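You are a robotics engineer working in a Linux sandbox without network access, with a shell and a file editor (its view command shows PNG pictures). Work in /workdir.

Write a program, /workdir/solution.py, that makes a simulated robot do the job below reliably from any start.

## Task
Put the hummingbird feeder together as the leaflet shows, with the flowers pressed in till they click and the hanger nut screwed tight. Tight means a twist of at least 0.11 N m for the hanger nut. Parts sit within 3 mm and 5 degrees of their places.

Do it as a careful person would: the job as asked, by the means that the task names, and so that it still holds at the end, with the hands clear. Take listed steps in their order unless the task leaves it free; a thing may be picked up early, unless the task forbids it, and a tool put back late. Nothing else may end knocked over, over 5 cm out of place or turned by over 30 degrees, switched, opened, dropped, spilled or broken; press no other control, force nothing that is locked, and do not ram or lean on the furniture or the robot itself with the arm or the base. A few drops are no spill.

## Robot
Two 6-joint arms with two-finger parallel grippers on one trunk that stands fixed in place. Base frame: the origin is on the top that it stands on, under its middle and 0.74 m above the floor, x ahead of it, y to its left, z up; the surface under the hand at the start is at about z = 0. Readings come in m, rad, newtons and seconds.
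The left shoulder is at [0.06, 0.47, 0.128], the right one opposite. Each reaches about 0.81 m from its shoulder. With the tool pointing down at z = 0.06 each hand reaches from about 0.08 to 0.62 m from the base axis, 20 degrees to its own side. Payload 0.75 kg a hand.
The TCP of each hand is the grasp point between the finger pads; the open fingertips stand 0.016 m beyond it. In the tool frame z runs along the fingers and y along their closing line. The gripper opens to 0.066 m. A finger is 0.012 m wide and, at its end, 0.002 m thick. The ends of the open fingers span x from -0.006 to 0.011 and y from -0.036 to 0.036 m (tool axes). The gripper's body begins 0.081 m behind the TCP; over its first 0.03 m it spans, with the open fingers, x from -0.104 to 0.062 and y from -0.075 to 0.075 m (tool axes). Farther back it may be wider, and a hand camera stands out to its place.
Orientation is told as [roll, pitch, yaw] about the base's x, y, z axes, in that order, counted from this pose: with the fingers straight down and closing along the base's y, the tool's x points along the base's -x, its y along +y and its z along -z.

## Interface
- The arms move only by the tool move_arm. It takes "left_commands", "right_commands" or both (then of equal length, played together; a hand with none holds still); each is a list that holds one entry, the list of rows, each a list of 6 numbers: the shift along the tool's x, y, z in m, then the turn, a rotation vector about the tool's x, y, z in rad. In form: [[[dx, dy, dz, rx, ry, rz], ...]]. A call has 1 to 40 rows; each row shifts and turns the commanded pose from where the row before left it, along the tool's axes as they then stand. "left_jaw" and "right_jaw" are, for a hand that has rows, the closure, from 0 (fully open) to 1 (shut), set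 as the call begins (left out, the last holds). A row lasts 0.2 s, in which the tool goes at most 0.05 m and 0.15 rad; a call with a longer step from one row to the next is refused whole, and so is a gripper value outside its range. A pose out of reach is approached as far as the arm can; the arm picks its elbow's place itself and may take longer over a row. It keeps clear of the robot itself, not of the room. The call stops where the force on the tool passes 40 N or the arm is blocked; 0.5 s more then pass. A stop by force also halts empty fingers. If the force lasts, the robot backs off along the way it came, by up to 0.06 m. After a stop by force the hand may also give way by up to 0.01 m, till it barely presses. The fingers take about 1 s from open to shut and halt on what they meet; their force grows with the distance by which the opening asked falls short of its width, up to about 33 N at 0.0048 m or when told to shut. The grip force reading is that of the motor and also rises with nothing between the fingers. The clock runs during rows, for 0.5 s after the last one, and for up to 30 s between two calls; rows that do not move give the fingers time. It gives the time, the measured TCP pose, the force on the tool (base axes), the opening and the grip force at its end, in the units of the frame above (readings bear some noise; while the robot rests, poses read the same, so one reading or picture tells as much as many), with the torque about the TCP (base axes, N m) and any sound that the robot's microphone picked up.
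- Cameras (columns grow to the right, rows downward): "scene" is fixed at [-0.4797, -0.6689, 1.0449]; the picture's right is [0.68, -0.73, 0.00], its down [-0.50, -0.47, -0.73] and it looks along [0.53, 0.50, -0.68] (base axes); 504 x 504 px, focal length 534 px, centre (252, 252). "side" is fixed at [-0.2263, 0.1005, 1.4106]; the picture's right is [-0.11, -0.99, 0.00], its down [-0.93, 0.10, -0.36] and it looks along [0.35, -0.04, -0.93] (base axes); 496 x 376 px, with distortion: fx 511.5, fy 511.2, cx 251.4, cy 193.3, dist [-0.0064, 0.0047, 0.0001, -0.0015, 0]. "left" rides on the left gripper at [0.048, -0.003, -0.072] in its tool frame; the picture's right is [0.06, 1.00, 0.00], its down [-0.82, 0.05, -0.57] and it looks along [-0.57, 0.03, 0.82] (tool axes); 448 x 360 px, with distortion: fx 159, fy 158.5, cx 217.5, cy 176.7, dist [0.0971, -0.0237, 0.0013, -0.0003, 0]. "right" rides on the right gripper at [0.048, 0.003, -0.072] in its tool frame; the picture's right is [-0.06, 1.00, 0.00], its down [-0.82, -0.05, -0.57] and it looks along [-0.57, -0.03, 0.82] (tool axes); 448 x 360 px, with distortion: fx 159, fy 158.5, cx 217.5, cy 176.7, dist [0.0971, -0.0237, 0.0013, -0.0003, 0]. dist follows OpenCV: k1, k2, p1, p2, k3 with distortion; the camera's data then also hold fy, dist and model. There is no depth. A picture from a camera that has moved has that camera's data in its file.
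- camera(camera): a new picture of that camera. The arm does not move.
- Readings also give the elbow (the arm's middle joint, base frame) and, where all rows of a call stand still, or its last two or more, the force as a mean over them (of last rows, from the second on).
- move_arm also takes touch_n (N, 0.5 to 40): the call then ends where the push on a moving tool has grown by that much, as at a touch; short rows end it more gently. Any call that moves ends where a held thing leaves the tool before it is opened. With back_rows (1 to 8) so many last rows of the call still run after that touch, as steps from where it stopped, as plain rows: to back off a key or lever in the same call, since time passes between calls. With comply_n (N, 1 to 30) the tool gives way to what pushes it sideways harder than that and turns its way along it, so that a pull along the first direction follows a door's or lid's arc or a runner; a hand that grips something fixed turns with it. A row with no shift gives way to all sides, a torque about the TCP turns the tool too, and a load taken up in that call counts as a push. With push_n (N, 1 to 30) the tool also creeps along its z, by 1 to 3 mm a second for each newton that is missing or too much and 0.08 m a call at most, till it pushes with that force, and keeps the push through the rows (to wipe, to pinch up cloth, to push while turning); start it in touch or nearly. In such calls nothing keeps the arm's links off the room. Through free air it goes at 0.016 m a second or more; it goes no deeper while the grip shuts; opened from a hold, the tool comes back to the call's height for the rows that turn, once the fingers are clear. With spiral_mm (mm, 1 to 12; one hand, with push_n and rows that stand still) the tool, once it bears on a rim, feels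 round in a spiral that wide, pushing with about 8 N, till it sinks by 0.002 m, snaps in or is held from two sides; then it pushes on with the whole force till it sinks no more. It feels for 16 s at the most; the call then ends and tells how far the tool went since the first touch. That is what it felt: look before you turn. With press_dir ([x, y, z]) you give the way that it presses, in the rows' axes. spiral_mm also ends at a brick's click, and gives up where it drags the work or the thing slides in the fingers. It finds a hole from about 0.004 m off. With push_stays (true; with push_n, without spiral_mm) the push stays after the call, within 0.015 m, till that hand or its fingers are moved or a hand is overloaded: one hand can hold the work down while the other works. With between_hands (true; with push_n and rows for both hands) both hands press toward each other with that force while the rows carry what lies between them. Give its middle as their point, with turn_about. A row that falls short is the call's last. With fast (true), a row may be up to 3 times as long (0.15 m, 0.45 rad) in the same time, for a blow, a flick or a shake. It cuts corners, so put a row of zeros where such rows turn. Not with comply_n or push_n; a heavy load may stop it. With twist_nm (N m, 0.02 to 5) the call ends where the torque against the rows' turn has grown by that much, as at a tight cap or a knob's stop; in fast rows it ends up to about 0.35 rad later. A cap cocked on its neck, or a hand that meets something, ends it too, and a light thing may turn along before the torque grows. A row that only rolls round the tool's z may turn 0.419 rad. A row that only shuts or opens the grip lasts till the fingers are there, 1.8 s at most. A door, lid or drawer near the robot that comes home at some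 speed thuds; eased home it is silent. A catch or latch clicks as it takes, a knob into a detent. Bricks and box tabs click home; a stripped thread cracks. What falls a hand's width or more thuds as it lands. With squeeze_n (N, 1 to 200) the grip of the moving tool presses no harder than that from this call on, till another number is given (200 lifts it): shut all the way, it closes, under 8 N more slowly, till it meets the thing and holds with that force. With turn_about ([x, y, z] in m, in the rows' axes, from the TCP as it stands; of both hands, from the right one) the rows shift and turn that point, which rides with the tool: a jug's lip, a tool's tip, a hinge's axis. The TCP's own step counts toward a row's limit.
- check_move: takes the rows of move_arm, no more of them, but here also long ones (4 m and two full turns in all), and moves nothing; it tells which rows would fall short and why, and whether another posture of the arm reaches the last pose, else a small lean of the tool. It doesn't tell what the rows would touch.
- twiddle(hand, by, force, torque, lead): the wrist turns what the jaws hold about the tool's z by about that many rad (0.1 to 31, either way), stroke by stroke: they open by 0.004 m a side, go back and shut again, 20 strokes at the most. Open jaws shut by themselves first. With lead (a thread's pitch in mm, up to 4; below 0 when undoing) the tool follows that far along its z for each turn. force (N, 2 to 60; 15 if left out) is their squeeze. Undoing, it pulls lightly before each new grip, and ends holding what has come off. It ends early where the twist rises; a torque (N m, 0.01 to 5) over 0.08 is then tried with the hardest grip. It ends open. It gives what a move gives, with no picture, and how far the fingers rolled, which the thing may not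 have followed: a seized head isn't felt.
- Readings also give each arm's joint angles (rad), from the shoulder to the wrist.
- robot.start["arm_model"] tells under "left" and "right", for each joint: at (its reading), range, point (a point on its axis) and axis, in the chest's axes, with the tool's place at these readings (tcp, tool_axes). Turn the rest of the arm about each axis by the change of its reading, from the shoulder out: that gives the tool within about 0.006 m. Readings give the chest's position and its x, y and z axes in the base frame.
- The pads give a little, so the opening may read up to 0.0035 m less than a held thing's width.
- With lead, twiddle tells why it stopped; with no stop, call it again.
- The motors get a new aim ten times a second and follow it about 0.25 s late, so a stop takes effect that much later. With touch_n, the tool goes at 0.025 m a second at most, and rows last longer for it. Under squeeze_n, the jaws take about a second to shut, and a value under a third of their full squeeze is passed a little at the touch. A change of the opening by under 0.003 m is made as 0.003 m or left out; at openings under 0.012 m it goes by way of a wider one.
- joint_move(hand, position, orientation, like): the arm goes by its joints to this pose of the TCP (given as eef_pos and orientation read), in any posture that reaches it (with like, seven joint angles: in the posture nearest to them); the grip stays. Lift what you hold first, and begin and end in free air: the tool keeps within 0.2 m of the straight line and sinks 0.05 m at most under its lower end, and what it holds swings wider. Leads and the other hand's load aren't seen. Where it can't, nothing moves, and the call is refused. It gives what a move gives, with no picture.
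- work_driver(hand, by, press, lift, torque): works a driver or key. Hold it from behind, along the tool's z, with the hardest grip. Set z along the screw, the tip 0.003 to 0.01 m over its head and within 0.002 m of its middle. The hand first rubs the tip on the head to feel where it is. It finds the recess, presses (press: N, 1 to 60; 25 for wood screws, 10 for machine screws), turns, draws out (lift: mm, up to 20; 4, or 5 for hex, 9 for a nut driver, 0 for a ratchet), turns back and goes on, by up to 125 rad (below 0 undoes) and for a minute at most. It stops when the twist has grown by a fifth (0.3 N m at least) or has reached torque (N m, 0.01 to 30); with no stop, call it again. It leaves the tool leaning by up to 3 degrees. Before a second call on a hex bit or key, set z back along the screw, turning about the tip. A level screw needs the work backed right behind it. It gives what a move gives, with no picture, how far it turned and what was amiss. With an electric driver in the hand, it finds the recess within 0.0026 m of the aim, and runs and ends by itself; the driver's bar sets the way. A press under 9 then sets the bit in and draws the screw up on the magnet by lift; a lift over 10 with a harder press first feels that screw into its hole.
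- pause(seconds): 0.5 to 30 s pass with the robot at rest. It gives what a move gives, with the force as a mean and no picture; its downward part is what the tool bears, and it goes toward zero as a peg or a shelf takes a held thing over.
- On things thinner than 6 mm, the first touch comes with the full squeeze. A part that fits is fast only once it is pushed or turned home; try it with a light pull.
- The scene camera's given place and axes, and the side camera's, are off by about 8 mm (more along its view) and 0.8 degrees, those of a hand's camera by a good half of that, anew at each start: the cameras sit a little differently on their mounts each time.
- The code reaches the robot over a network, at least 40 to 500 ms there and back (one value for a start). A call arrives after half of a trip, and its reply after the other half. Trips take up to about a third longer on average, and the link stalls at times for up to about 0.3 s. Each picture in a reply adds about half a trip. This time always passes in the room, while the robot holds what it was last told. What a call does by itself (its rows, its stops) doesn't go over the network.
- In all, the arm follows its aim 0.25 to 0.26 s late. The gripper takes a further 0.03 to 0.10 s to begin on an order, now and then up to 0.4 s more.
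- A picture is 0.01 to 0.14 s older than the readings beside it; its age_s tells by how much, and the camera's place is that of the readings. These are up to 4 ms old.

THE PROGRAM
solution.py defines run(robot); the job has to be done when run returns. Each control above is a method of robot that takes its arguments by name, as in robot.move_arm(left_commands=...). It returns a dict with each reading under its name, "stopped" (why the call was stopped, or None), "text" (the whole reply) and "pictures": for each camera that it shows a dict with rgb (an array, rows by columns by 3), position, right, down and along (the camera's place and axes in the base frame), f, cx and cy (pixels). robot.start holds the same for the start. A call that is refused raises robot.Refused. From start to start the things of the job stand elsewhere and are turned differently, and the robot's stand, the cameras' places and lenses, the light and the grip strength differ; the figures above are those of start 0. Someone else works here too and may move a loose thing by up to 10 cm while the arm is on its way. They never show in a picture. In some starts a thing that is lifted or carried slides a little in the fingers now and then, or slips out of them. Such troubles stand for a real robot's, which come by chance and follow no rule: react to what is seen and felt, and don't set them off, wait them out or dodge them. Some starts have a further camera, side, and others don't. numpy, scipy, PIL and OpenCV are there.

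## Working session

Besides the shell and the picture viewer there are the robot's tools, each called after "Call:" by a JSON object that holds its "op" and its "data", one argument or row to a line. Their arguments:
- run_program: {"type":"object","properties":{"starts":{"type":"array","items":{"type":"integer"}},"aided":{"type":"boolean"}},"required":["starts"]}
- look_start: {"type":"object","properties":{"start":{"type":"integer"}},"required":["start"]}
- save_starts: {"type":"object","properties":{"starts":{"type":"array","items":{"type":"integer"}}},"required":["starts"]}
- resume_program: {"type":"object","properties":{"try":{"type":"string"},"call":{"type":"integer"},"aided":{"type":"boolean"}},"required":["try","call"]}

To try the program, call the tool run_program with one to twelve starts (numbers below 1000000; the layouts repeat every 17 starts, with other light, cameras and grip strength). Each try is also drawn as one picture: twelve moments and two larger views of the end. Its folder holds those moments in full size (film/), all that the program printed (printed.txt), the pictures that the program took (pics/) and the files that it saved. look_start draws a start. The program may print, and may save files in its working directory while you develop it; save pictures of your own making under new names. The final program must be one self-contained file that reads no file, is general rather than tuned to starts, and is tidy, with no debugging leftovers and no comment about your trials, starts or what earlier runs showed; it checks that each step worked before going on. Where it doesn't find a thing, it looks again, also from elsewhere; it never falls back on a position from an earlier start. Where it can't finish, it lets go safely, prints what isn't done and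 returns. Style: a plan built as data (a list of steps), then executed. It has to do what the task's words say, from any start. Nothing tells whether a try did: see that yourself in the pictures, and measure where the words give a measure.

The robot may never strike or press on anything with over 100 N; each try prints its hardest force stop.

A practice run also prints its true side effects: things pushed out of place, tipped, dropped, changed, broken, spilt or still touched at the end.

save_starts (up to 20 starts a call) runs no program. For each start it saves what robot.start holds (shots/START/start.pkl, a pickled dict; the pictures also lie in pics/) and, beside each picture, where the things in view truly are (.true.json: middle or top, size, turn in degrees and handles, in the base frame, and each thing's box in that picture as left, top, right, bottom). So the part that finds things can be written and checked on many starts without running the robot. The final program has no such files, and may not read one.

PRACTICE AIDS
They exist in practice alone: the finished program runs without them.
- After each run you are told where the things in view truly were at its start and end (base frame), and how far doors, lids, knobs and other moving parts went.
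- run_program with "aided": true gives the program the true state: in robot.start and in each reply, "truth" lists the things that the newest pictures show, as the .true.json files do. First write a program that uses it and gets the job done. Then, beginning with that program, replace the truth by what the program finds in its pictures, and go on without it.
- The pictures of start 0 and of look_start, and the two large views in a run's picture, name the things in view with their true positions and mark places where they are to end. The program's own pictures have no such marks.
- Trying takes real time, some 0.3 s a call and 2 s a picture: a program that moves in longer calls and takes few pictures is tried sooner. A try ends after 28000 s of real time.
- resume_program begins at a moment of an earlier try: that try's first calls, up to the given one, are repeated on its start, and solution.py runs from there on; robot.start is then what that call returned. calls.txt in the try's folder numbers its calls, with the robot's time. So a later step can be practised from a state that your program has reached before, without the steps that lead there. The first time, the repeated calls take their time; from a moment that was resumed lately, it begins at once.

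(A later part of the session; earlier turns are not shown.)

View /workdir/dev/g1.png

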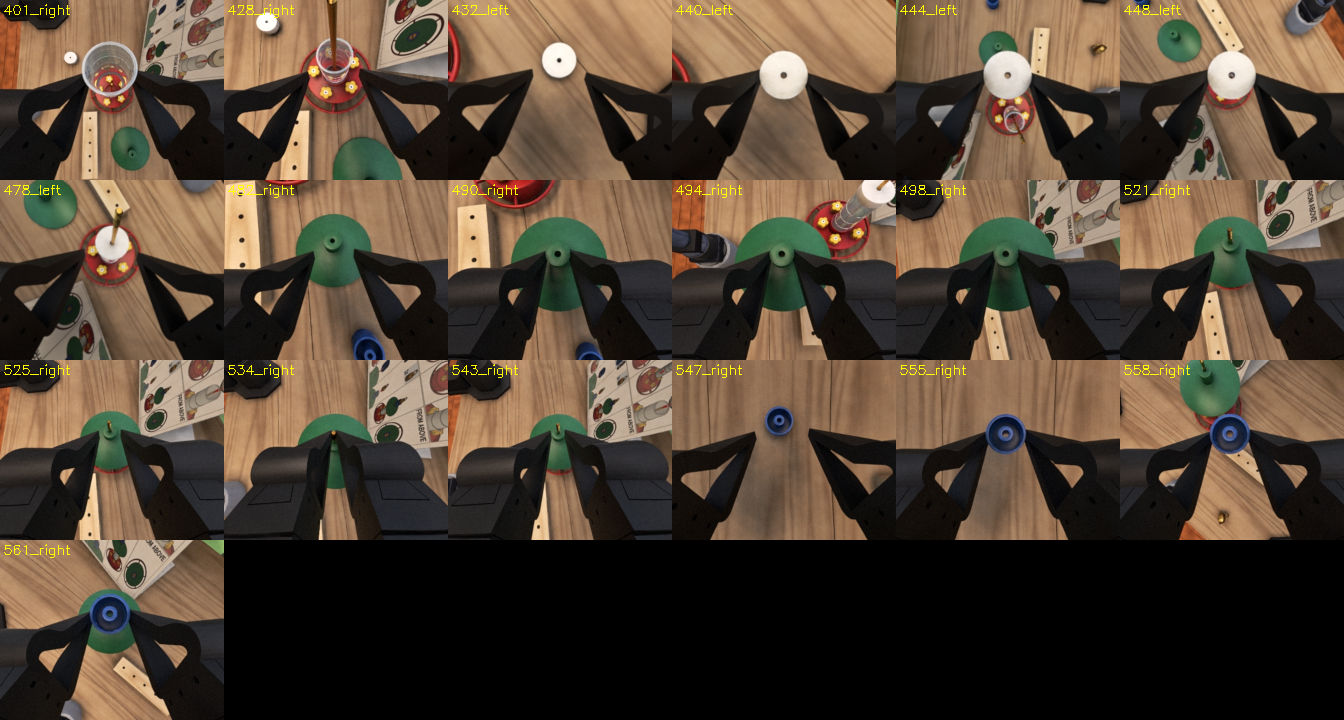

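View /workdir/dev/g2.png

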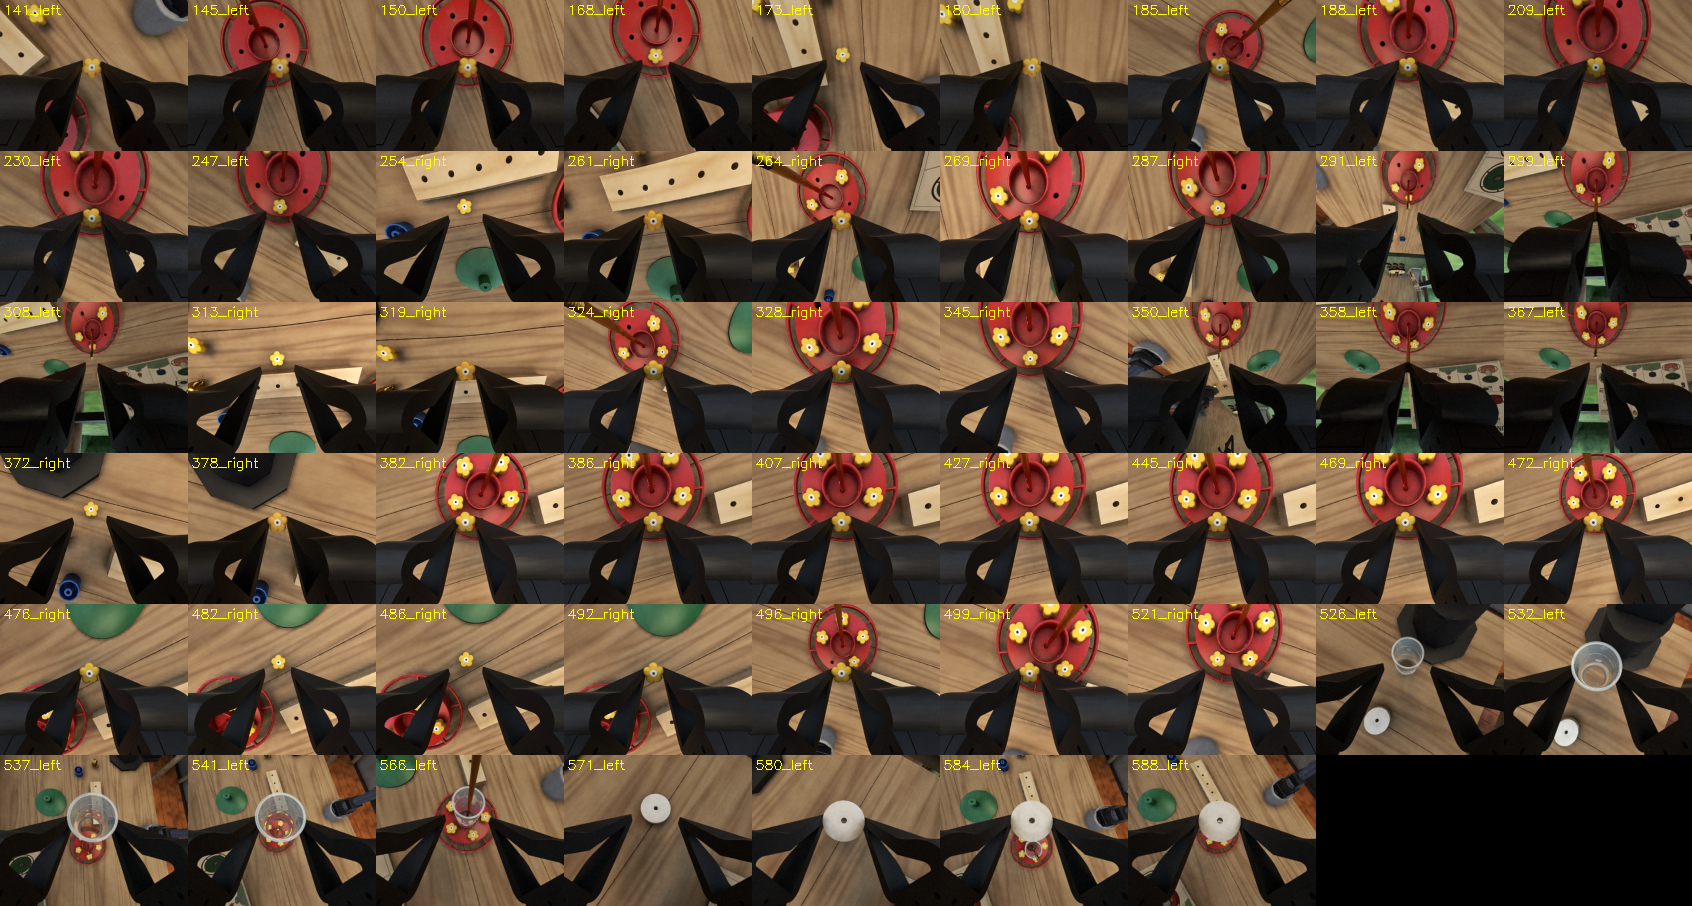

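Call:
{"op": "run_program", "data": {
  "starts": [254,255,256,257,258,259,260,261,262,263,264,265],
  "aided": false
}}

```text
start 254: the program ran to its end; ended at 1227 s after 869 calls; force stops 0; side effects: none; picture: runs/064_start254/film.png
truly, at the start (base frame, m): feeder basin middle [0.41, 0.121, 0.097], turned -94.0 degrees; feeder cover middle [0.241, 0.33, 0.014], turned 26.0 degrees; nectar tube middle [0.417, 0.279, 0.043], turned -121.0 degrees; tube stopper middle [0.442, 0.459, 0.009], turned -69.0 degrees; rain shade middle [0.5, -0.111, 0.021], turned 97.0 degrees; ant moat middle [0.14, -0.344, 0.011], turned -89.0 degrees; feeding flower middle [0.165, 0.159, 0.013], turned 173.0 degrees; feeding flower middle [0.265, 0.148, 0.013], turned -67.0 degrees; feeding flower middle [0.459, -0.265, 0.013], turned -125.0 degrees; feeding flower middle [0.277, -0.33, 0.013], turned 52.0 degrees; feeding flower middle [0.189, -0.061, 0.013], turned -173.0 degrees; hanger nut middle [0.39, -0.301, 0.014], turned -33.0 degrees; flower rack middle [0.26, -0.085, 0.011], turned -90.0 degrees; leaflet middle [0.629, 0.301, 0.133], turned -91.0 degrees
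truly, at the end (base frame, m): feeder basin middle [0.412, 0.155, 0.097], turned -174.0 degrees; feeder cover middle [0.413, 0.155, 0.032], turned 113.0 degrees; nectar tube middle [0.413, 0.155, 0.073], turned -169.0 degrees; tube stopper middle [0.413, 0.155, 0.117], turned 166.0 degrees; rain shade middle [0.413, 0.155, 0.139], turned 126.0 degrees; ant moat middle [0.412, 0.155, 0.171], turned -72.0 degrees; feeding flower middle [0.46, 0.144, 0.033], turned -121.0 degrees; feeding flower middle [0.382, 0.192, 0.033], turned -167.0 degrees; feeding flower middle [0.369, 0.137, 0.033], turned 169.0 degrees; feeding flower middle [0.417, 0.108, 0.033], turned 23.0 degrees; feeding flower middle [0.438, 0.196, 0.033], turned -132.0 degrees; hanger nut middle [0.413, 0.155, 0.2], turned 114.0 degrees
The feeder is put together.

start 255: the program ran to its end; ended at 1260 s after 917 calls; force stops 0; side effects: none; picture: runs/064_start255/film.png
truly, at the start (base frame, m): feeder basin middle [0.361, 0.018, 0.097], turned -89.0 degrees; feeder cover middle [0.385, 0.259, 0.014], turned -126.0 degrees; nectar tube middle [0.229, 0.282, 0.043], turned -33.0 degrees; tube stopper middle [0.215, 0.419, 0.009], turned 100.0 degrees; rain shade middle [0.513, -0.276, 0.021], turned 132.0 degrees; ant moat middle [0.167, -0.239, 0.011], turned 109.0 degrees; feeding flower middle [0.18, -0.147, 0.013], turned 135.0 degrees; feeding flower middle [0.17, -0.326, 0.013], turned -78.0 degrees; feeding flower middle [0.365, -0.368, 0.013], turned -115.0 degrees; feeding flower middle [0.504, -0.061, 0.013], turned -60.0 degrees; feeding flower middle [0.322, -0.294, 0.013], turned -163.0 degrees; hanger nut middle [0.278, -0.418, 0.014], turned -64.0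 degrees; flower rack middle [0.26, -0.185, 0.011], turned -90.0 degrees; leaflet middle [0.628, 0.239, 0.133], turned -93.0 degrees
truly, at the end (base frame, m): feeder basin middle [0.339, 0.08, 0.097], turned 50.0 degrees; feeder cover middle [0.339, 0.078, 0.032], turned -23.0 degrees; nectar tube middle [0.339, 0.078, 0.073], turned -23.0 degrees; tube stopper middle [0.339, 0.079, 0.117], turned -163.0 degrees; rain shade middle [0.339, 0.079, 0.139], turned 144.0 degrees; ant moat middle [0.339, 0.079, 0.171], turned 4.0 degrees; feeding flower middle [0.387, 0.074, 0.033], turned 115.0 degrees; feeding flower middle [0.303, 0.11, 0.033], turned 101.0 degrees; feeding flower middle [0.297, 0.054, 0.033], turned -135.0 degrees; feeding flower middle [0.358, 0.122, 0.033], turned 103.0 degrees; feeding flower middle [0.349, 0.031, 0.033], turned -17.0 degrees; hanger nut middle [0.339, 0.079, 0.2], turned -74.0 degrees
The feeder is put together.

start 256: the program ran to its end; ended at 1117 s after 820 calls; force stops 0; side effects: none; picture: runs/064_start256/film.png
truly, at the start (base frame, m): feeder basin middle [0.355, -0.141, 0.097], turned -90.0 degrees; feeder cover middle [0.373, 0.092, 0.014], turned -126.0 degrees; nectar tube middle [0.183, 0.059, 0.043], turned -111.0 degrees; tube stopper middle [0.205, 0.238, 0.009], turned -110.0 degrees; rain shade middle [0.524, -0.349, 0.021], turned -91.0 degrees; ant moat middle [0.361, -0.496, 0.011], turned 85.0 degrees; feeding flower middle [0.172, -0.094, 0.013], turned 96.0 degrees; feeding flower middle [0.42, -0.521, 0.013], turned 0.0 degrees; feeding flower middle [0.465, -0.476, 0.013], turned 167.0 degrees; feeding flower middle [0.478, -0.231, 0.013], turned 109.0 degrees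; feeding flower middle [0.345, -0.298, 0.013], turned -17.0 degrees; hanger nut middle [0.076, -0.239, 0.014], turned -168.0 degrees; leaflet middle [0.657, 0.032, 0.133], turned -91.0 degrees; flower rack middle [0.248, -0.341, 0.011], turned -89.0 degrees
truly, at the end (base frame, m): feeder basin middle [0.351, -0.143, 0.097], turned -95.0 degrees; feeder cover middle [0.352, -0.141, 0.032], turned -168.0 degrees; nectar tube middle [0.352, -0.142, 0.073], turned -164.0 degrees; tube stopper middle [0.352, -0.143, 0.117], turned -32.0 degrees; rain shade middle [0.351, -0.143, 0.139], turned -76.0 degrees; ant moat middle [0.351, -0.142, 0.171], turned 148.0 degrees; feeding flower middle [0.362, -0.188, 0.033], turned 68.0 degrees; feeding flower middle [0.399, -0.146, 0.033], turned -113.0 degrees; feeding flower middle [0.31, -0.165, 0.033], turned 127.0 degrees; feeding flower middle [0.316, -0.109, 0.033], turned 76.0 degrees; feeding flower middle [0.371, -0.098, 0.033], turned 16.0 degrees; hanger nut middle [0.351, -0.142, 0.2], turned 26.0 degrees; flower rack middle [0.248, -0.341, 0.011], turned -89.0 degrees
Setback: the nut slipped out of the fingers
Setback: the nut slipped out of the fingers
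The feeder is put together.

start 257: the program ran to its end; ended at 1304 s after 1009 calls; force stops 0; side effects: none; picture: runs/064_start257/film.png
truly, at the start (base frame, m): feeder basin middle [0.287, 0.017, 0.097], turned -161.0 degrees; feeder cover middle [0.218, 0.345, 0.014], turned 105.0 degrees; nectar tube middle [0.16, 0.188, 0.043], turned -91.0 degrees; tube stopper middle [0.401, 0.266, 0.009], turned 75.0 degrees; rain shade middle [0.374, -0.202, 0.021], turned -177.0 degrees; ant moat middle [0.038, -0.301, 0.011], turned 105.0 degrees; feeding flower middle [0.302, -0.409, 0.013], turned -107.0 degrees; feeding flower middle [0.321, -0.49, 0.013], turned -35.0 degrees; feeding flower middle [0.122, -0.247, 0.013], turned -5.0 degrees; feeding flower middle [0.11, -0.328, 0.013], turned 92.0 degrees; feeding flower middle [0.251, -0.498, 0.013], turned 71.0 degrees; hanger nut middle [0.238, -0.442, 0.014], turned -28.0 degrees; flower rack middle [0.21, -0.235, 0.011], turned -90.0 degrees; leaflet middle [0.595, 0.149, 0.133], turned -87.0 degrees
truly, at the end (base frame, m): feeder basin middle [0.28, 0.063, 0.097], turned -38.0 degrees; feeder cover middle [0.279, 0.064, 0.032], turned -110.0 degrees; nectar tube middle [0.278, 0.064, 0.073], turned -105.0 degrees; tube stopper middle [0.278, 0.063, 0.117], turned 6.0 degrees; rain shade middle [0.278, 0.064, 0.139], turned 174.0 degrees; ant moat middle [0.278, 0.063, 0.171], turned -29.0 degrees; feeding flower middle [0.277, 0.016, 0.033], turned 87.0 degrees; feeding flower middle [0.233, 0.05, 0.033], turned 136.0 degrees; feeding flower middle [0.308, 0.102, 0.033], turned 68.0 degrees; feeding flower middle [0.324, 0.048, 0.033], turned 27.0 degrees; feeding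 flower middle [0.251, 0.104, 0.033], turned 161.0 degrees; hanger nut middle [0.279, 0.063, 0.2], turned -80.0 degrees; flower rack middle [0.21, -0.235, 0.011], turned -90.0 degrees
Setback: the nut doesn't go in
Setback: the rod's tip isn't where it was seen
The feeder is put together.

start 258: the program ran to its end; ended at 1102 s after 818 calls; force stops 0; side effects: none; picture: runs/064_start258/film.png
truly, at the start (base frame, m): feeder basin middle [0.394, -0.065, 0.097], turned -75.0 degrees; feeder cover middle [0.167, 0.26, 0.014], turned -112.0 degrees; nectar tube middle [0.344, 0.299, 0.043], turned -81.0 degrees; tube stopper middle [0.355, 0.139, 0.009], turned 0.0 degrees; rain shade middle [0.53, -0.296, 0.021], turned -103.0 degrees; ant moat middle [0.063, -0.231, 0.011], turned 80.0 degrees; feeding flower middle [0.31, -0.394, 0.013], turned 168.0 degrees; feeding flower middle [0.321, -0.524, 0.013], turned -73.0 degrees; feeding flower middle [0.47, -0.444, 0.013], turned -168.0 degrees; feeding flower middle [0.205, -0.186, 0.013], turned 91.0 degrees; feeding flower middle [0.342, -0.327, 0.013], turned -167.0 degrees; hanger nut middle [0.412, -0.507, 0.014], turned -11.0 degrees; flower rack middle [0.26, -0.285, 0.011], turned -90.0 degrees; leaflet middle [0.651, 0.09, 0.133], turned -87.0 degrees
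truly, at the end (base frame, m): feeder basin middle [0.352, -0.097, 0.097], turned 66.0 degrees; feeder cover middle [0.352, -0.099, 0.032], turned 140.0 degrees; nectar tube middle [0.351, -0.099, 0.073], turned -81.0 degrees; tube stopper middle [0.351, -0.098, 0.117], turned 47.0 degrees; rain shade middle [0.351, -0.098, 0.139], turned -93.0 degrees; ant moat middle [0.351, -0.098, 0.171], turned 11.0 degrees; feeding flower middle [0.308, -0.081, 0.033], turned -35.0 degrees; feeding flower middle [0.399, -0.087, 0.033], turned -36.0 degrees; feeding flower middle [0.356, -0.051, 0.033], turned -175.0 degrees; feeding flower middle [0.377, -0.14, 0.033], turned 61.0 degrees; feeding flower middle [0.321, -0.135, 0.033], turned -35.0 degrees; hanger nut middle [0.352, -0.098, 0.2], turned 36.0 degrees; flower rack middle [0.26, -0.285, 0.011], turned -90.0 degrees
The feeder is put together.

start 259: the program ran to its end; ended at 1228 s after 804 calls; force stops 0; side effects: none; picture: runs/064_start259/film.png
truly, at the start (base frame, m): feeder basin middle [0.267, 0.026, 0.097], turned -89.0 degrees; feeder cover middle [0.205, 0.286, 0.014], turned 9.0 degrees; nectar tube middle [0.226, 0.453, 0.043], turned 165.0 degrees; tube stopper middle [0.344, 0.294, 0.009], turned -90.0 degrees; rain shade middle [0.558, -0.24, 0.021], turned -175.0 degrees; ant moat middle [0.435, -0.453, 0.011], turned 94.0 degrees; feeding flower middle [0.111, -0.286, 0.013], turned -57.0 degrees; feeding flower middle [0.136, -0.054, 0.013], turned 146.0 degrees; feeding flower middle [0.257, -0.14, 0.013], turned 54.0 degrees; feeding flower middle [0.196, -0.452, 0.013], turned -114.0 degrees; feeding flower middle [0.397, -0.14, 0.013], turned -94.0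 degrees; hanger nut middle [0.303, -0.381, 0.014], turned -46.0 degrees; leaflet middle [0.539, 0.147, 0.133], turned -88.0 degrees; flower rack middle [0.287, -0.223, 0.011], turned -99.0 degrees
truly, at the end (base frame, m): feeder basin middle [0.258, 0.024, 0.097], turned -166.0 degrees; feeder cover middle [0.259, 0.023, 0.032], turned 50.0 degrees; nectar tube middle [0.259, 0.023, 0.073], turned 165.0 degrees; tube stopper middle [0.259, 0.024, 0.117], turned 34.0 degrees; rain shade middle [0.259, 0.025, 0.139], turned -139.0 degrees; ant moat middle [0.259, 0.024, 0.171], turned -174.0 degrees; feeding flower middle [0.277, 0.067, 0.033], turned 5.0 degrees; feeding flower middle [0.306, 0.019, 0.033], turned 77.0 degrees; feeding flower middle [0.222, 0.054, 0.033], turned 18.0 degrees; feeding flower middle [0.27, -0.024, 0.033], turned 165.0 degrees; feeding flower middle [0.218, -0.002, 0.033], turned -37.0 degrees; hanger nut middle [0.259, 0.024, 0.2], turned 97.0 degrees; flower rack middle [0.287, -0.223, 0.011], turned -99.0 degrees
The feeder is put together.

start 260: the program ran to its end; ended at 1257 s after 932 calls; force stops 0; side effects: none; picture: runs/064_start260/film.png
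truly, at the start (base frame, m): feeder basin middle [0.333, 0.029, 0.097], turned -98.0 degrees; feeder cover middle [0.197, 0.243, 0.014], turned 79.0 degrees; nectar tube middle [0.203, 0.453, 0.043], turned -178.0 degrees; tube stopper middle [0.345, 0.458, 0.009], turned -86.0 degrees; rain shade middle [0.496, -0.204, 0.021], turned 88.0 degrees; ant moat middle [0.343, -0.364, 0.011], turned -7.0 degrees; feeding flower middle [0.171, -0.364, 0.013], turned 55.0 degrees; feeding flower middle [0.183, -0.001, 0.013], turned 47.0 degrees; feeding flower middle [0.203, -0.225, 0.013], turned 35.0 degrees; feeding flower middle [0.193, -0.126, 0.013], turned 19.0 degrees; feeding flower middle [0.312, -0.218, 0.013], turned 41.0 degrees; hanger nut middle [0.247, -0.4, 0.014], turned 144.0 degrees; flower rack middle [0.26, -0.185, 0.011], turned -90.0 degrees; leaflet middle [0.619, 0.239, 0.133], turned -83.0 degrees
truly, at the end (base frame, m): feeder basin middle [0.32, 0.057, 0.097], turned 71.0 degrees; feeder cover middle [0.321, 0.055, 0.032], turned -74.0 degrees; nectar tube middle [0.32, 0.054, 0.073], turned -163.0 degrees; tube stopper middle [0.32, 0.055, 0.117], turned -10.0 degrees; rain shade middle [0.32, 0.055, 0.139], turned 105.0 degrees; ant moat middle [0.32, 0.055, 0.171], turned -123.0 degrees; feeding flower middle [0.276, 0.071, 0.033], turned -156.0 degrees; feeding flower middle [0.292, 0.017, 0.033], turned -129.0 degrees; feeding flower middle [0.322, 0.103, 0.033], turned 125.0 degrees; feeding flower middle [0.367, 0.069, 0.033], turned -44.0 degrees; feeding flower middle [0.348, 0.015, 0.033], turned -19.0 degrees; hanger nut middle [0.32, 0.056, 0.2], turned -75.0 degrees
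The feeder is put together.

start 261: the program ran to its end; ended at 1226 s after 854 calls; force stops 0; side effects: none; picture: runs/064_start261/film.png
truly, at the start (base frame, m): feeder basin middle [0.251, -0.03, 0.097], turned -87.0 degrees; feeder cover middle [0.215, 0.181, 0.014], turned -88.0 degrees; nectar tube middle [0.045, 0.14, 0.043], turned 150.0 degrees; tube stopper middle [0.129, 0.339, 0.009], turned -43.0 degrees; rain shade middle [0.439, -0.259, 0.021], turned -99.0 degrees; ant moat middle [0.407, -0.395, 0.011], turned 24.0 degrees; feeding flower middle [0.119, -0.065, 0.013], turned -6.0 degrees; feeding flower middle [0.301, -0.405, 0.013], turned -70.0 degrees; feeding flower middle [0.066, -0.206, 0.013], turned 16.0 degrees; feeding flower middle [0.071, -0.318, 0.013], turned -64.0 degrees; feeding flower middle [0.308, -0.48, 0.013], turned 123.0 degrees; hanger nut middle [0.001, -0.305, 0.014], turned -3.0 degrees; leaflet middle [0.496, 0.145, 0.133], turned -91.0 degrees; flower rack middle [0.16, -0.235, 0.011], turned -90.0 degrees
truly, at the end (base frame, m): feeder basin middle [0.251, -0.033, 0.097], turned -97.0 degrees; feeder cover middle [0.25, -0.032, 0.032], turned -98.0 degrees; nectar tube middle [0.25, -0.032, 0.073], turned 164.0 degrees; tube stopper middle [0.251, -0.032, 0.117], turned 61.0 degrees; rain shade middle [0.25, -0.032, 0.139], turned -106.0 degrees; ant moat middle [0.25, -0.033, 0.171], turned 45.0 degrees; feeding flower middle [0.271, 0.011, 0.033], turned 17.0 degrees; feeding flower middle [0.208, -0.055, 0.033], turned 100.0 degrees; feeding flower middle [0.259, -0.08, 0.033], turned -44.0 degrees; feeding flower middle [0.298, -0.039, 0.033], turned -174.0 degrees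; feeding flower middle [0.216, 0.001, 0.033], turned 172.0 degrees; hanger nut middle [0.251, -0.032, 0.2], turned -129.0 degrees; flower rack middle [0.16, -0.235, 0.011], turned -90.0 degrees
Setback: the nut slipped out of the fingers
Setback: the right arm has no free way
The feeder is put together.

start 262: the program ran to its end; ended at 1408 s after 843 calls; force stops 0; side effects: none; picture: runs/064_start262/film.png
truly, at the start (base frame, m): feeder basin middle [0.37, 0.02, 0.097], turned -95.0 degrees; feeder cover middle [0.439, 0.382, 0.014], turned -1.0 degrees; nectar tube middle [0.398, 0.229, 0.043], turned -170.0 degrees; tube stopper middle [0.269, 0.39, 0.009], turned -156.0 degrees; rain shade middle [0.457, -0.182, 0.021], turned 89.0 degrees; ant moat middle [0.275, -0.33, 0.011], turned 90.0 degrees; feeding flower middle [0.12, -0.224, 0.013], turned 36.0 degrees; feeding flower middle [0.269, -0.254, 0.013], turned -105.0 degrees; feeding flower middle [0.217, -0.392, 0.013], turned -69.0 degrees; feeding flower middle [0.207, -0.002, 0.013], turned -2.0 degrees; feeding flower middle [0.454, -0.316, 0.013], turned 66.0 degrees; hanger nut middle [0.346, -0.449, 0.014], turned -56.0 degrees; flower rack middle [0.202, -0.173, 0.011], turned -75.0 degrees; leaflet middle [0.644, 0.142, 0.133], turned -88.0 degrees
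truly, at the end (base frame, m): feeder basin middle [0.363, 0.091, 0.097], turned -176.0 degrees; feeder cover middle [0.364, 0.091, 0.032], turned -107.0 degrees; nectar tube middle [0.363, 0.092, 0.073], turned 156.0 degrees; tube stopper middle [0.363, 0.092, 0.117], turned -79.0 degrees; rain shade middle [0.363, 0.092, 0.139], turned 91.0 degrees; ant moat middle [0.363, 0.092, 0.171], turned -53.0 degrees; feeding flower middle [0.391, 0.131, 0.033], turned 164.0 degrees; feeding flower middle [0.318, 0.076, 0.033], turned 80.0 degrees; feeding flower middle [0.364, 0.043, 0.033], turned -111.0 degrees; feeding flower middle [0.409, 0.077, 0.033], turned -52.0 degrees; feeding flower middle [0.335, 0.13, 0.033], turned -161.0 degrees; hanger nut middle [0.364, 0.091, 0.2], turned 114.0 degrees
The feeder is put together.

start 263: the program ran to its end; ended at 1418 s after 829 calls; force stops 0; side effects: none; picture: runs/064_start263/film.png
truly, at the start (base frame, m): feeder basin middle [0.355, 0.059, 0.097], turned -90.0 degrees; feeder cover middle [0.251, 0.307, 0.014], turned -93.0 degrees; nectar tube middle [0.106, 0.314, 0.043], turned 65.0 degrees; tube stopper middle [0.448, 0.207, 0.009], turned -124.0 degrees; rain shade middle [0.512, -0.173, 0.021], turned -118.0 degrees; ant moat middle [0.473, -0.359, 0.011], turned 119.0 degrees; feeding flower middle [0.194, 0.053, 0.013], turned -4.0 degrees; feeding flower middle [0.481, 0.11, 0.013], turned 12.0 degrees; feeding flower middle [0.327, -0.165, 0.013], turned 76.0 degrees; feeding flower middle [0.219, -0.289, 0.013], turned 108.0 degrees; feeding flower middle [0.175, -0.175, 0.013], turned -100.0 degrees; hanger nut middle [0.303, -0.351, 0.014], turned -141.0 degrees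; flower rack middle [0.207, -0.122, 0.011], turned -70.0 degrees; leaflet middle [0.64, 0.293, 0.133], turned -89.0 degrees
truly, at the end (base frame, m): feeder basin middle [0.352, 0.068, 0.097], turned -25.0 degrees; feeder cover middle [0.351, 0.069, 0.032], turned -28.0 degrees; nectar tube middle [0.35, 0.069, 0.073], turned 131.0 degrees; rain shade middle [0.35, 0.069, 0.139], turned -125.0 degrees; ant moat middle [0.35, 0.069, 0.171], turned -71.0 degrees; feeding flower middle [0.358, 0.021, 0.033], turned -127.0 degrees; feeding flower middle [0.318, 0.103, 0.033], turned 61.0 degrees; feeding flower middle [0.374, 0.111, 0.033], turned -1.0 degrees; feeding flower middle [0.308, 0.048, 0.033], turned -10.0 degrees; feeding flower middle [0.398, 0.061, 0.033], turned 51.0 degrees; hanger nut middle [0.351, 0.069, 0.2], turned -74.0 degrees
The feeder is put together.

start 264: the program ran to its end; ended at 1276 s after 804 calls; force stops 0; side effects: none; picture: runs/064_start264/film.png
truly, at the start (base frame, m): feeder basin middle [0.376, 0.133, 0.097], turned -90.0 degrees; feeder cover middle [0.228, 0.368, 0.014], turned 97.0 degrees; nectar tube middle [0.314, 0.544, 0.043], turned 180.0 degrees; tube stopper middle [0.363, 0.353, 0.009], turned -120.0 degrees; rain shade middle [0.53, -0.181, 0.021], turned -76.0 degrees; ant moat middle [0.507, -0.012, 0.011], turned -151.0 degrees; feeding flower middle [0.161, 0.04, 0.013], turned -85.0 degrees; feeding flower middle [0.261, -0.27, 0.013], turned -178.0 degrees; feeding flower middle [0.434, -0.028, 0.013], turned 174.0 degrees; feeding flower middle [0.153, -0.241, 0.013], turned 106.0 degrees; feeding flower middle [0.224, 0.093, 0.013], turned 57.0 degrees; hanger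 nut middle [0.429, -0.347, 0.014], turned -44.0 degrees; flower rack middle [0.227, -0.123, 0.011], turned -102.0 degrees; leaflet middle [0.656, 0.338, 0.133], turned -89.0 degrees
truly, at the end (base frame, m): feeder basin middle [0.376, 0.138, 0.097], turned -165.0 degrees; feeder cover middle [0.378, 0.139, 0.032], turned 51.0 degrees; nectar tube middle [0.379, 0.139, 0.074], turned 85.0 degrees; tube stopper middle [0.378, 0.139, 0.117], turned 175.0 degrees; rain shade middle [0.378, 0.139, 0.139], turned -74.0 degrees; ant moat middle [0.378, 0.139, 0.171], turned -169.0 degrees; feeding flower middle [0.396, 0.184, 0.033], turned 59.0 degrees; feeding flower middle [0.338, 0.113, 0.033], turned 105.0 degrees; feeding flower middle [0.341, 0.169, 0.033], turned 165.0 degrees; feeding flower middle [0.391, 0.092, 0.033], turned -4.0 degrees; feeding flower middle [0.426, 0.136, 0.033], turned 9.0 degrees; hanger nut middle [0.377, 0.139, 0.201], turned 126.0 degrees
The feeder is put together.

start 265: the program ran to its end; ended at 1232 s after 827 calls; force stops 0; side effects: none; picture: runs/064_start265/film.png
truly, at the start (base frame, m): feeder basin middle [0.351, 0.037, 0.097], turned -99.0 degrees; feeder cover middle [0.224, 0.286, 0.014], turned -3.0 degrees; nectar tube middle [0.475, 0.333, 0.043], turned 176.0 degrees; tube stopper middle [0.325, 0.453, 0.009], turned 12.0 degrees; rain shade middle [0.392, -0.18, 0.021], turned 95.0 degrees; ant moat middle [0.168, -0.344, 0.011], turned 53.0 degrees; feeding flower middle [0.177, 0.173, 0.013], turned 7.0 degrees; feeding flower middle [0.201, -0.414, 0.013], turned 99.0 degrees; feeding flower middle [0.209, -0.074, 0.013], turned -24.0 degrees; feeding flower middle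 [0.27, -0.421, 0.013], turned 92.0 degrees; feeding flower middle [0.511, -0.109, 0.013], turned -74.0 degrees; hanger nut middle [0.096, -0.282, 0.014], turned 108.0 degrees; flower rack middle [0.26, -0.185, 0.011], turned -90.0 degrees; leaflet middle [0.63, 0.159, 0.133], turned -92.0 degrees
truly, at the end (base frame, m): feeder basin middle [0.356, 0.09, 0.097], turned 72.0 degrees; feeder cover middle [0.357, 0.089, 0.032], turned -73.0 degrees; nectar tube middle [0.357, 0.09, 0.073], turned 123.0 degrees; tube stopper middle [0.356, 0.089, 0.117], turned -140.0 degrees; rain shade middle [0.356, 0.089, 0.139], turned 78.0 degrees; ant moat middle [0.356, 0.089, 0.171], turned 179.0 degrees; feeding flower middle [0.328, 0.051, 0.033], turned 4.0 degrees; feeding flower middle [0.311, 0.105, 0.033], turned -90.0 degrees; feeding flower middle [0.403, 0.104, 0.033], turned 162.0 degrees; feeding flower middle [0.385, 0.05, 0.033], turned 88.0 degrees; feeding flower middle [0.357, 0.137, 0.033], turned 116.0 degrees; hanger nut middle [0.356, 0.089, 0.2], turned 109.0 degrees
The feeder is put together.
```

```bash
cd /workdir; md5sum solution.py runs/064_start265/solution.py dev/final_063.py; python3 - <<'EOF'
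import cv2, glob, numpy as np
n=lambda f:int(f.split('/')[-1].split('_')[0])
def pics(d): return sorted(glob.glob(f'runs/{d}/pics/*t.png'), key=n)
def sheet(fs, cols, out, s=0.5):
    ims=[]
    for f in fs:
        im=cv2.resize(cv2.imread(f),None,fx=s,fy=s,interpolation=cv2.INTER_AREA); cv2.putText(im,f.split('/')[1][-3:]+' '+f.split('/')[-1][:-4],(3,14),0,0.42,(0,255,255),1); ims.append(im)
    while len(ims)%cols: ims.append(np.zeros_like(ims[0]))
    cv2.imwrite(out,np.vstack([np.hstack(ims[i:i+cols]) for i in range(0,len(ims),cols)]))
for d in ('064_start256','064_start261','064_start257','064_start263'): print(d,[n(f) for f in pics(d) if n(f)>380])
sheet([f for f in pics('064_start256') if n(f)>490][:28],7,'dev/g1.png',0.48)
sheet([f for f in pics('064_start261') if n(f)>520][:28],7,'dev/g2.png',0.48)
sheet([f for f in pics('064_start257') if n(f)>590][:28]+[f for f in pics('064_start263') if 395<n(f)<500][:14],7,'dev/g3.png',0.48)
EOF
```

```text
43ee559d39ad423264eba2ea4046d092  solution.py
43ee559d39ad423264eba2ea4046d092  runs/064_start265/solution.py
43ee559d39ad423264eba2ea4046d092  dev/final_063.py
064_start256 [404, 409, 416, 420, 424, 447, 453, 459, 463, 467, 494, 497, 503, 506, 509, 529, 533, 538, 542, 548, 554, 557, 564, 568, 576, 581, 588, 594, 598, 604, 608, 611, 636, 651, 664, 674, 683, 692, 704, 714, 729, 739, 749, 798, 846, 866, 869, 874]
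064_start261 [386, 390, 394, 424, 429, 437, 440, 444, 472, 475, 485, 489, 492, 515, 520, 526, 533, 536, 539, 546, 549, 553, 562, 565, 572, 575, 581, 585, 591, 595, 602, 606, 612, 617, 621, 640, 649, 664, 676, 690, 699, 711, 721, 731, 747, 760, 770, 825, 880, 903, 907, 912]
064_start257 [388, 392, 396, 423, 427, 436, 440, 444, 471, 475, 481, 485, 489, 518, 522, 529, 538, 541, 550, 554, 557, 578, 582, 591, 595, 601, 608, 618, 623, 627, 656, 676, 679, 684, 693, 696, 702, 706, 710, 713, 724, 728, 737, 740, 750, 755, 762, 766, 776, 780, 784, 805, 816, 830, 841, 855, 865, 874, 884, 896, 907, 922, 934, 986, 1036, 1058, 1062, 1067]
064_start263 [396, 399, 405, 410, 414, 443, 447, 453, 456, 461, 489, 494, 501, 504, 508, 531, 534, 540, 545, 553, 558, 565, 569, 577, 582, 589, 594, 597, 617, 625, 638, 648, 659, 675, 686, 700, 715, 729, 741, 756, 811, 862, 882, 886, 890]
```

View /workdir/dev/g1.png

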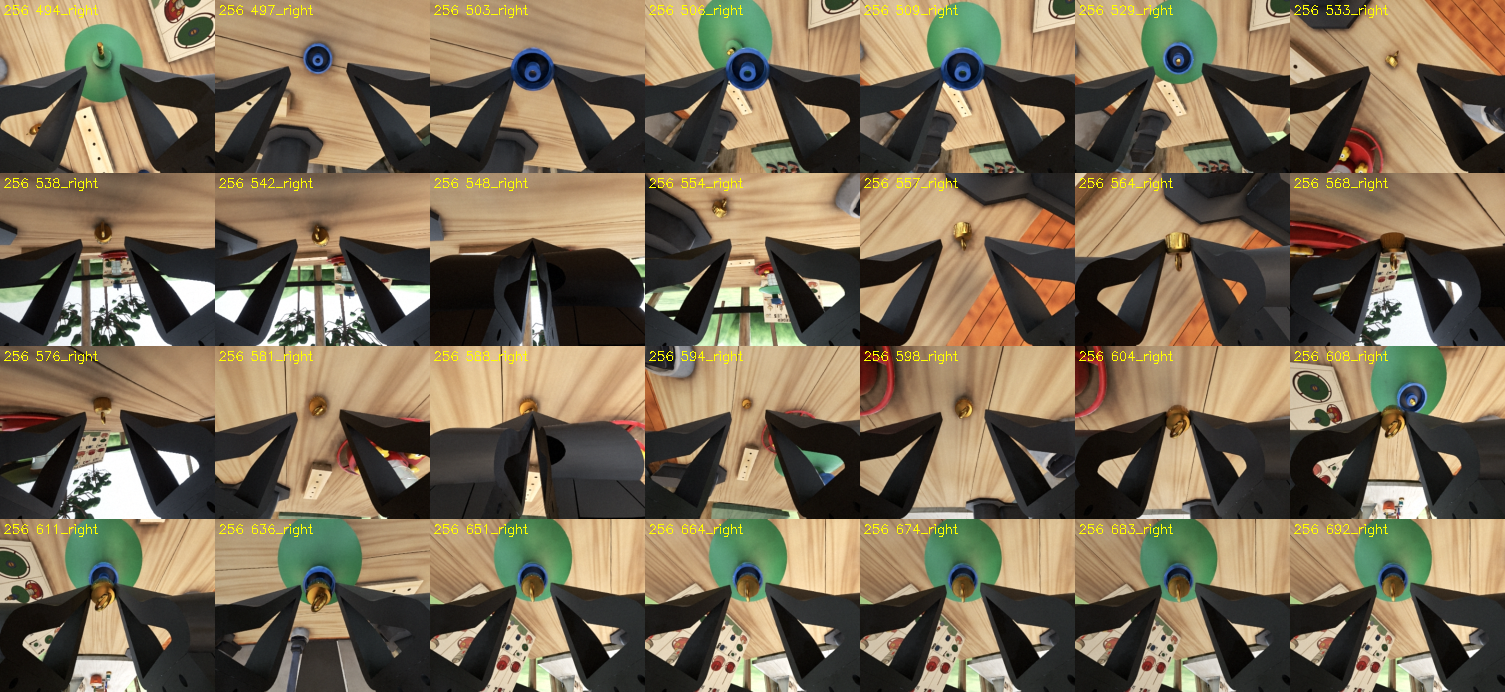

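View /workdir/dev/g2.png

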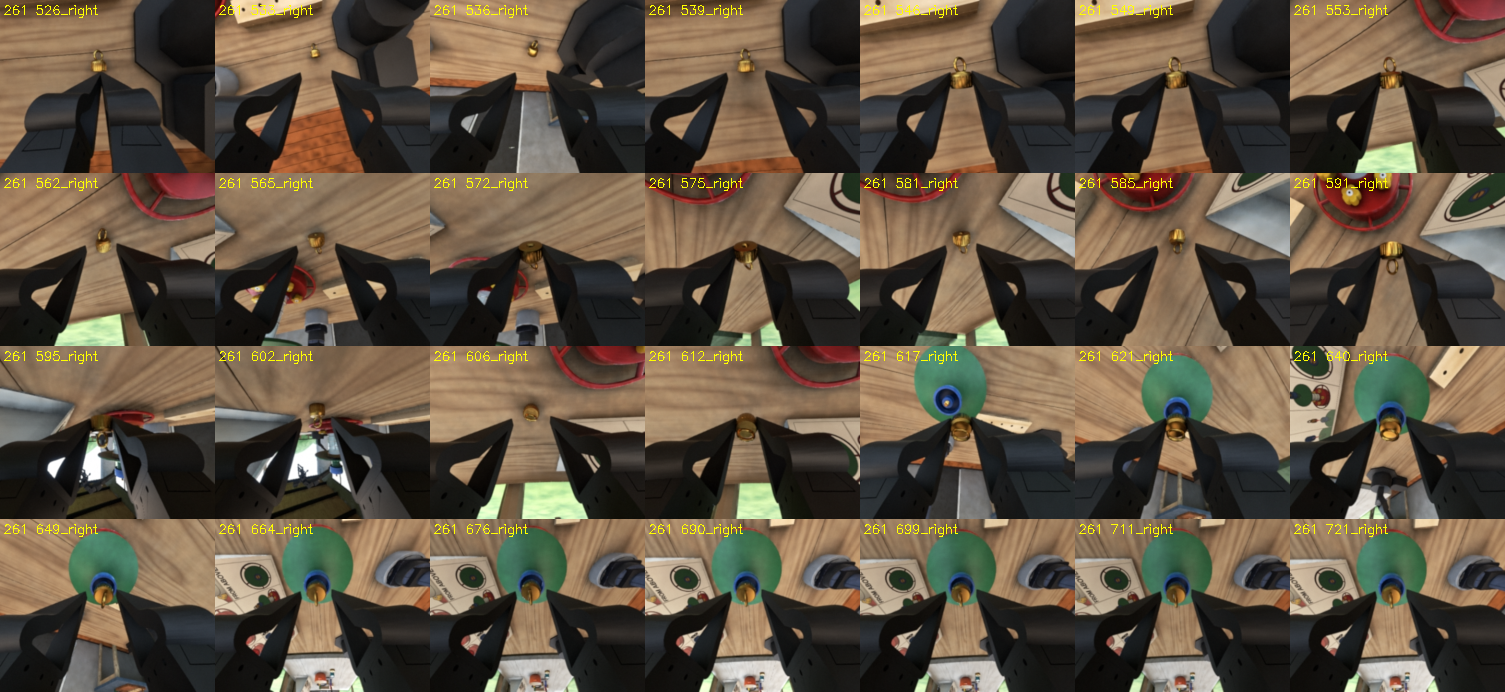

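View /workdir/dev/g3.png

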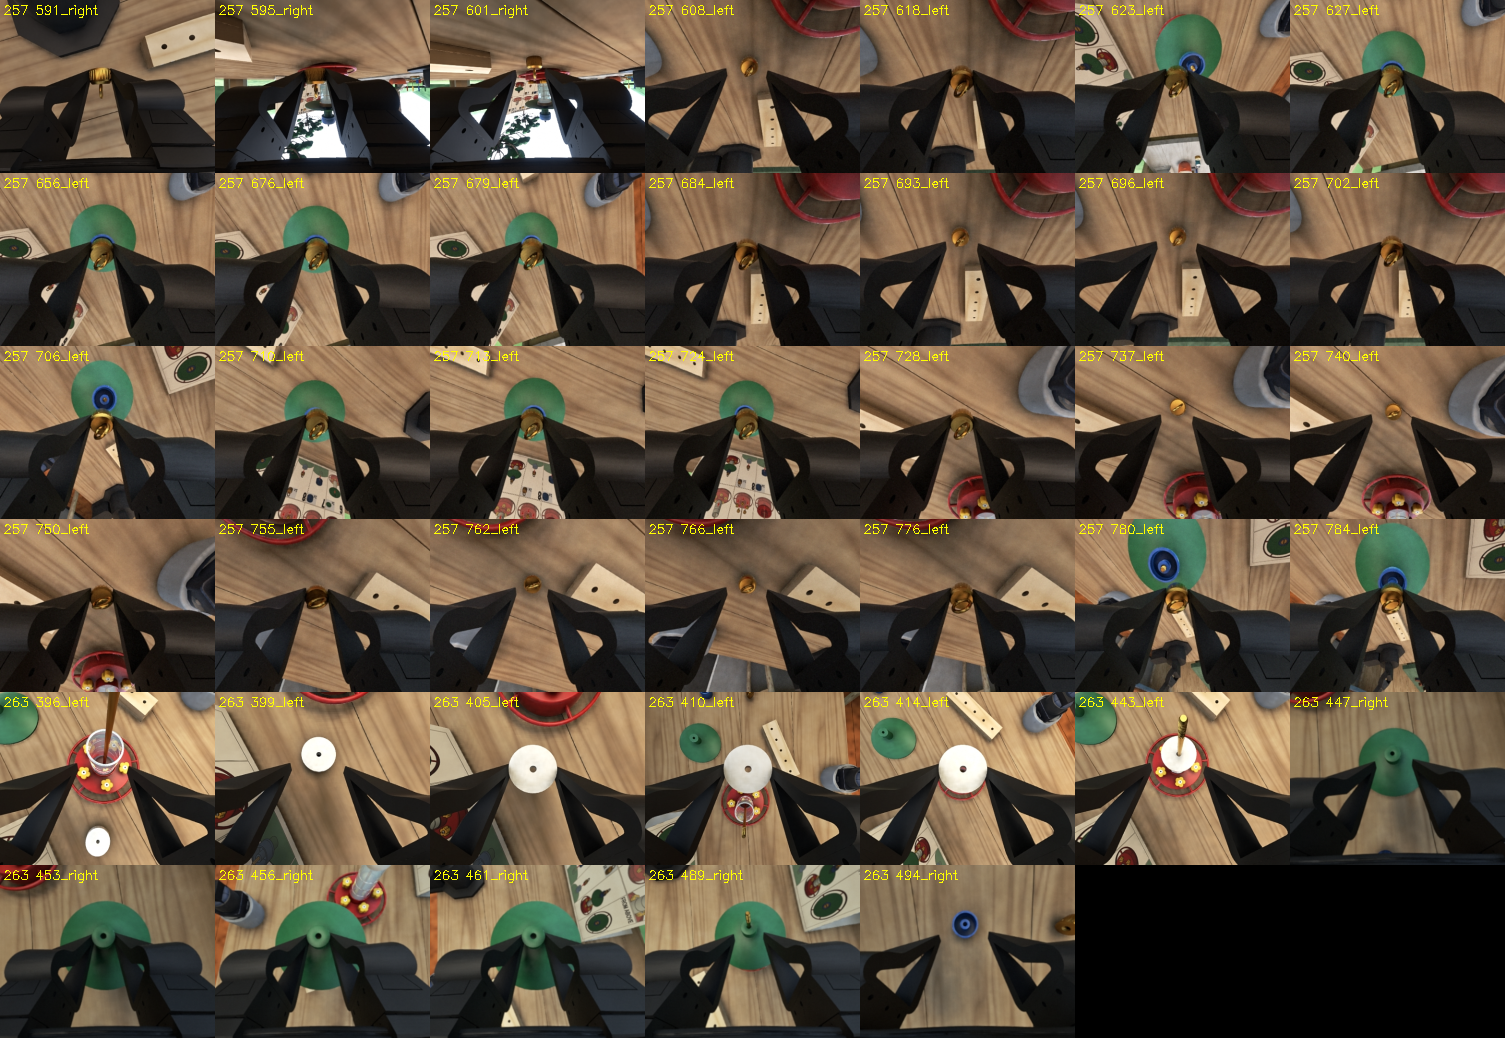

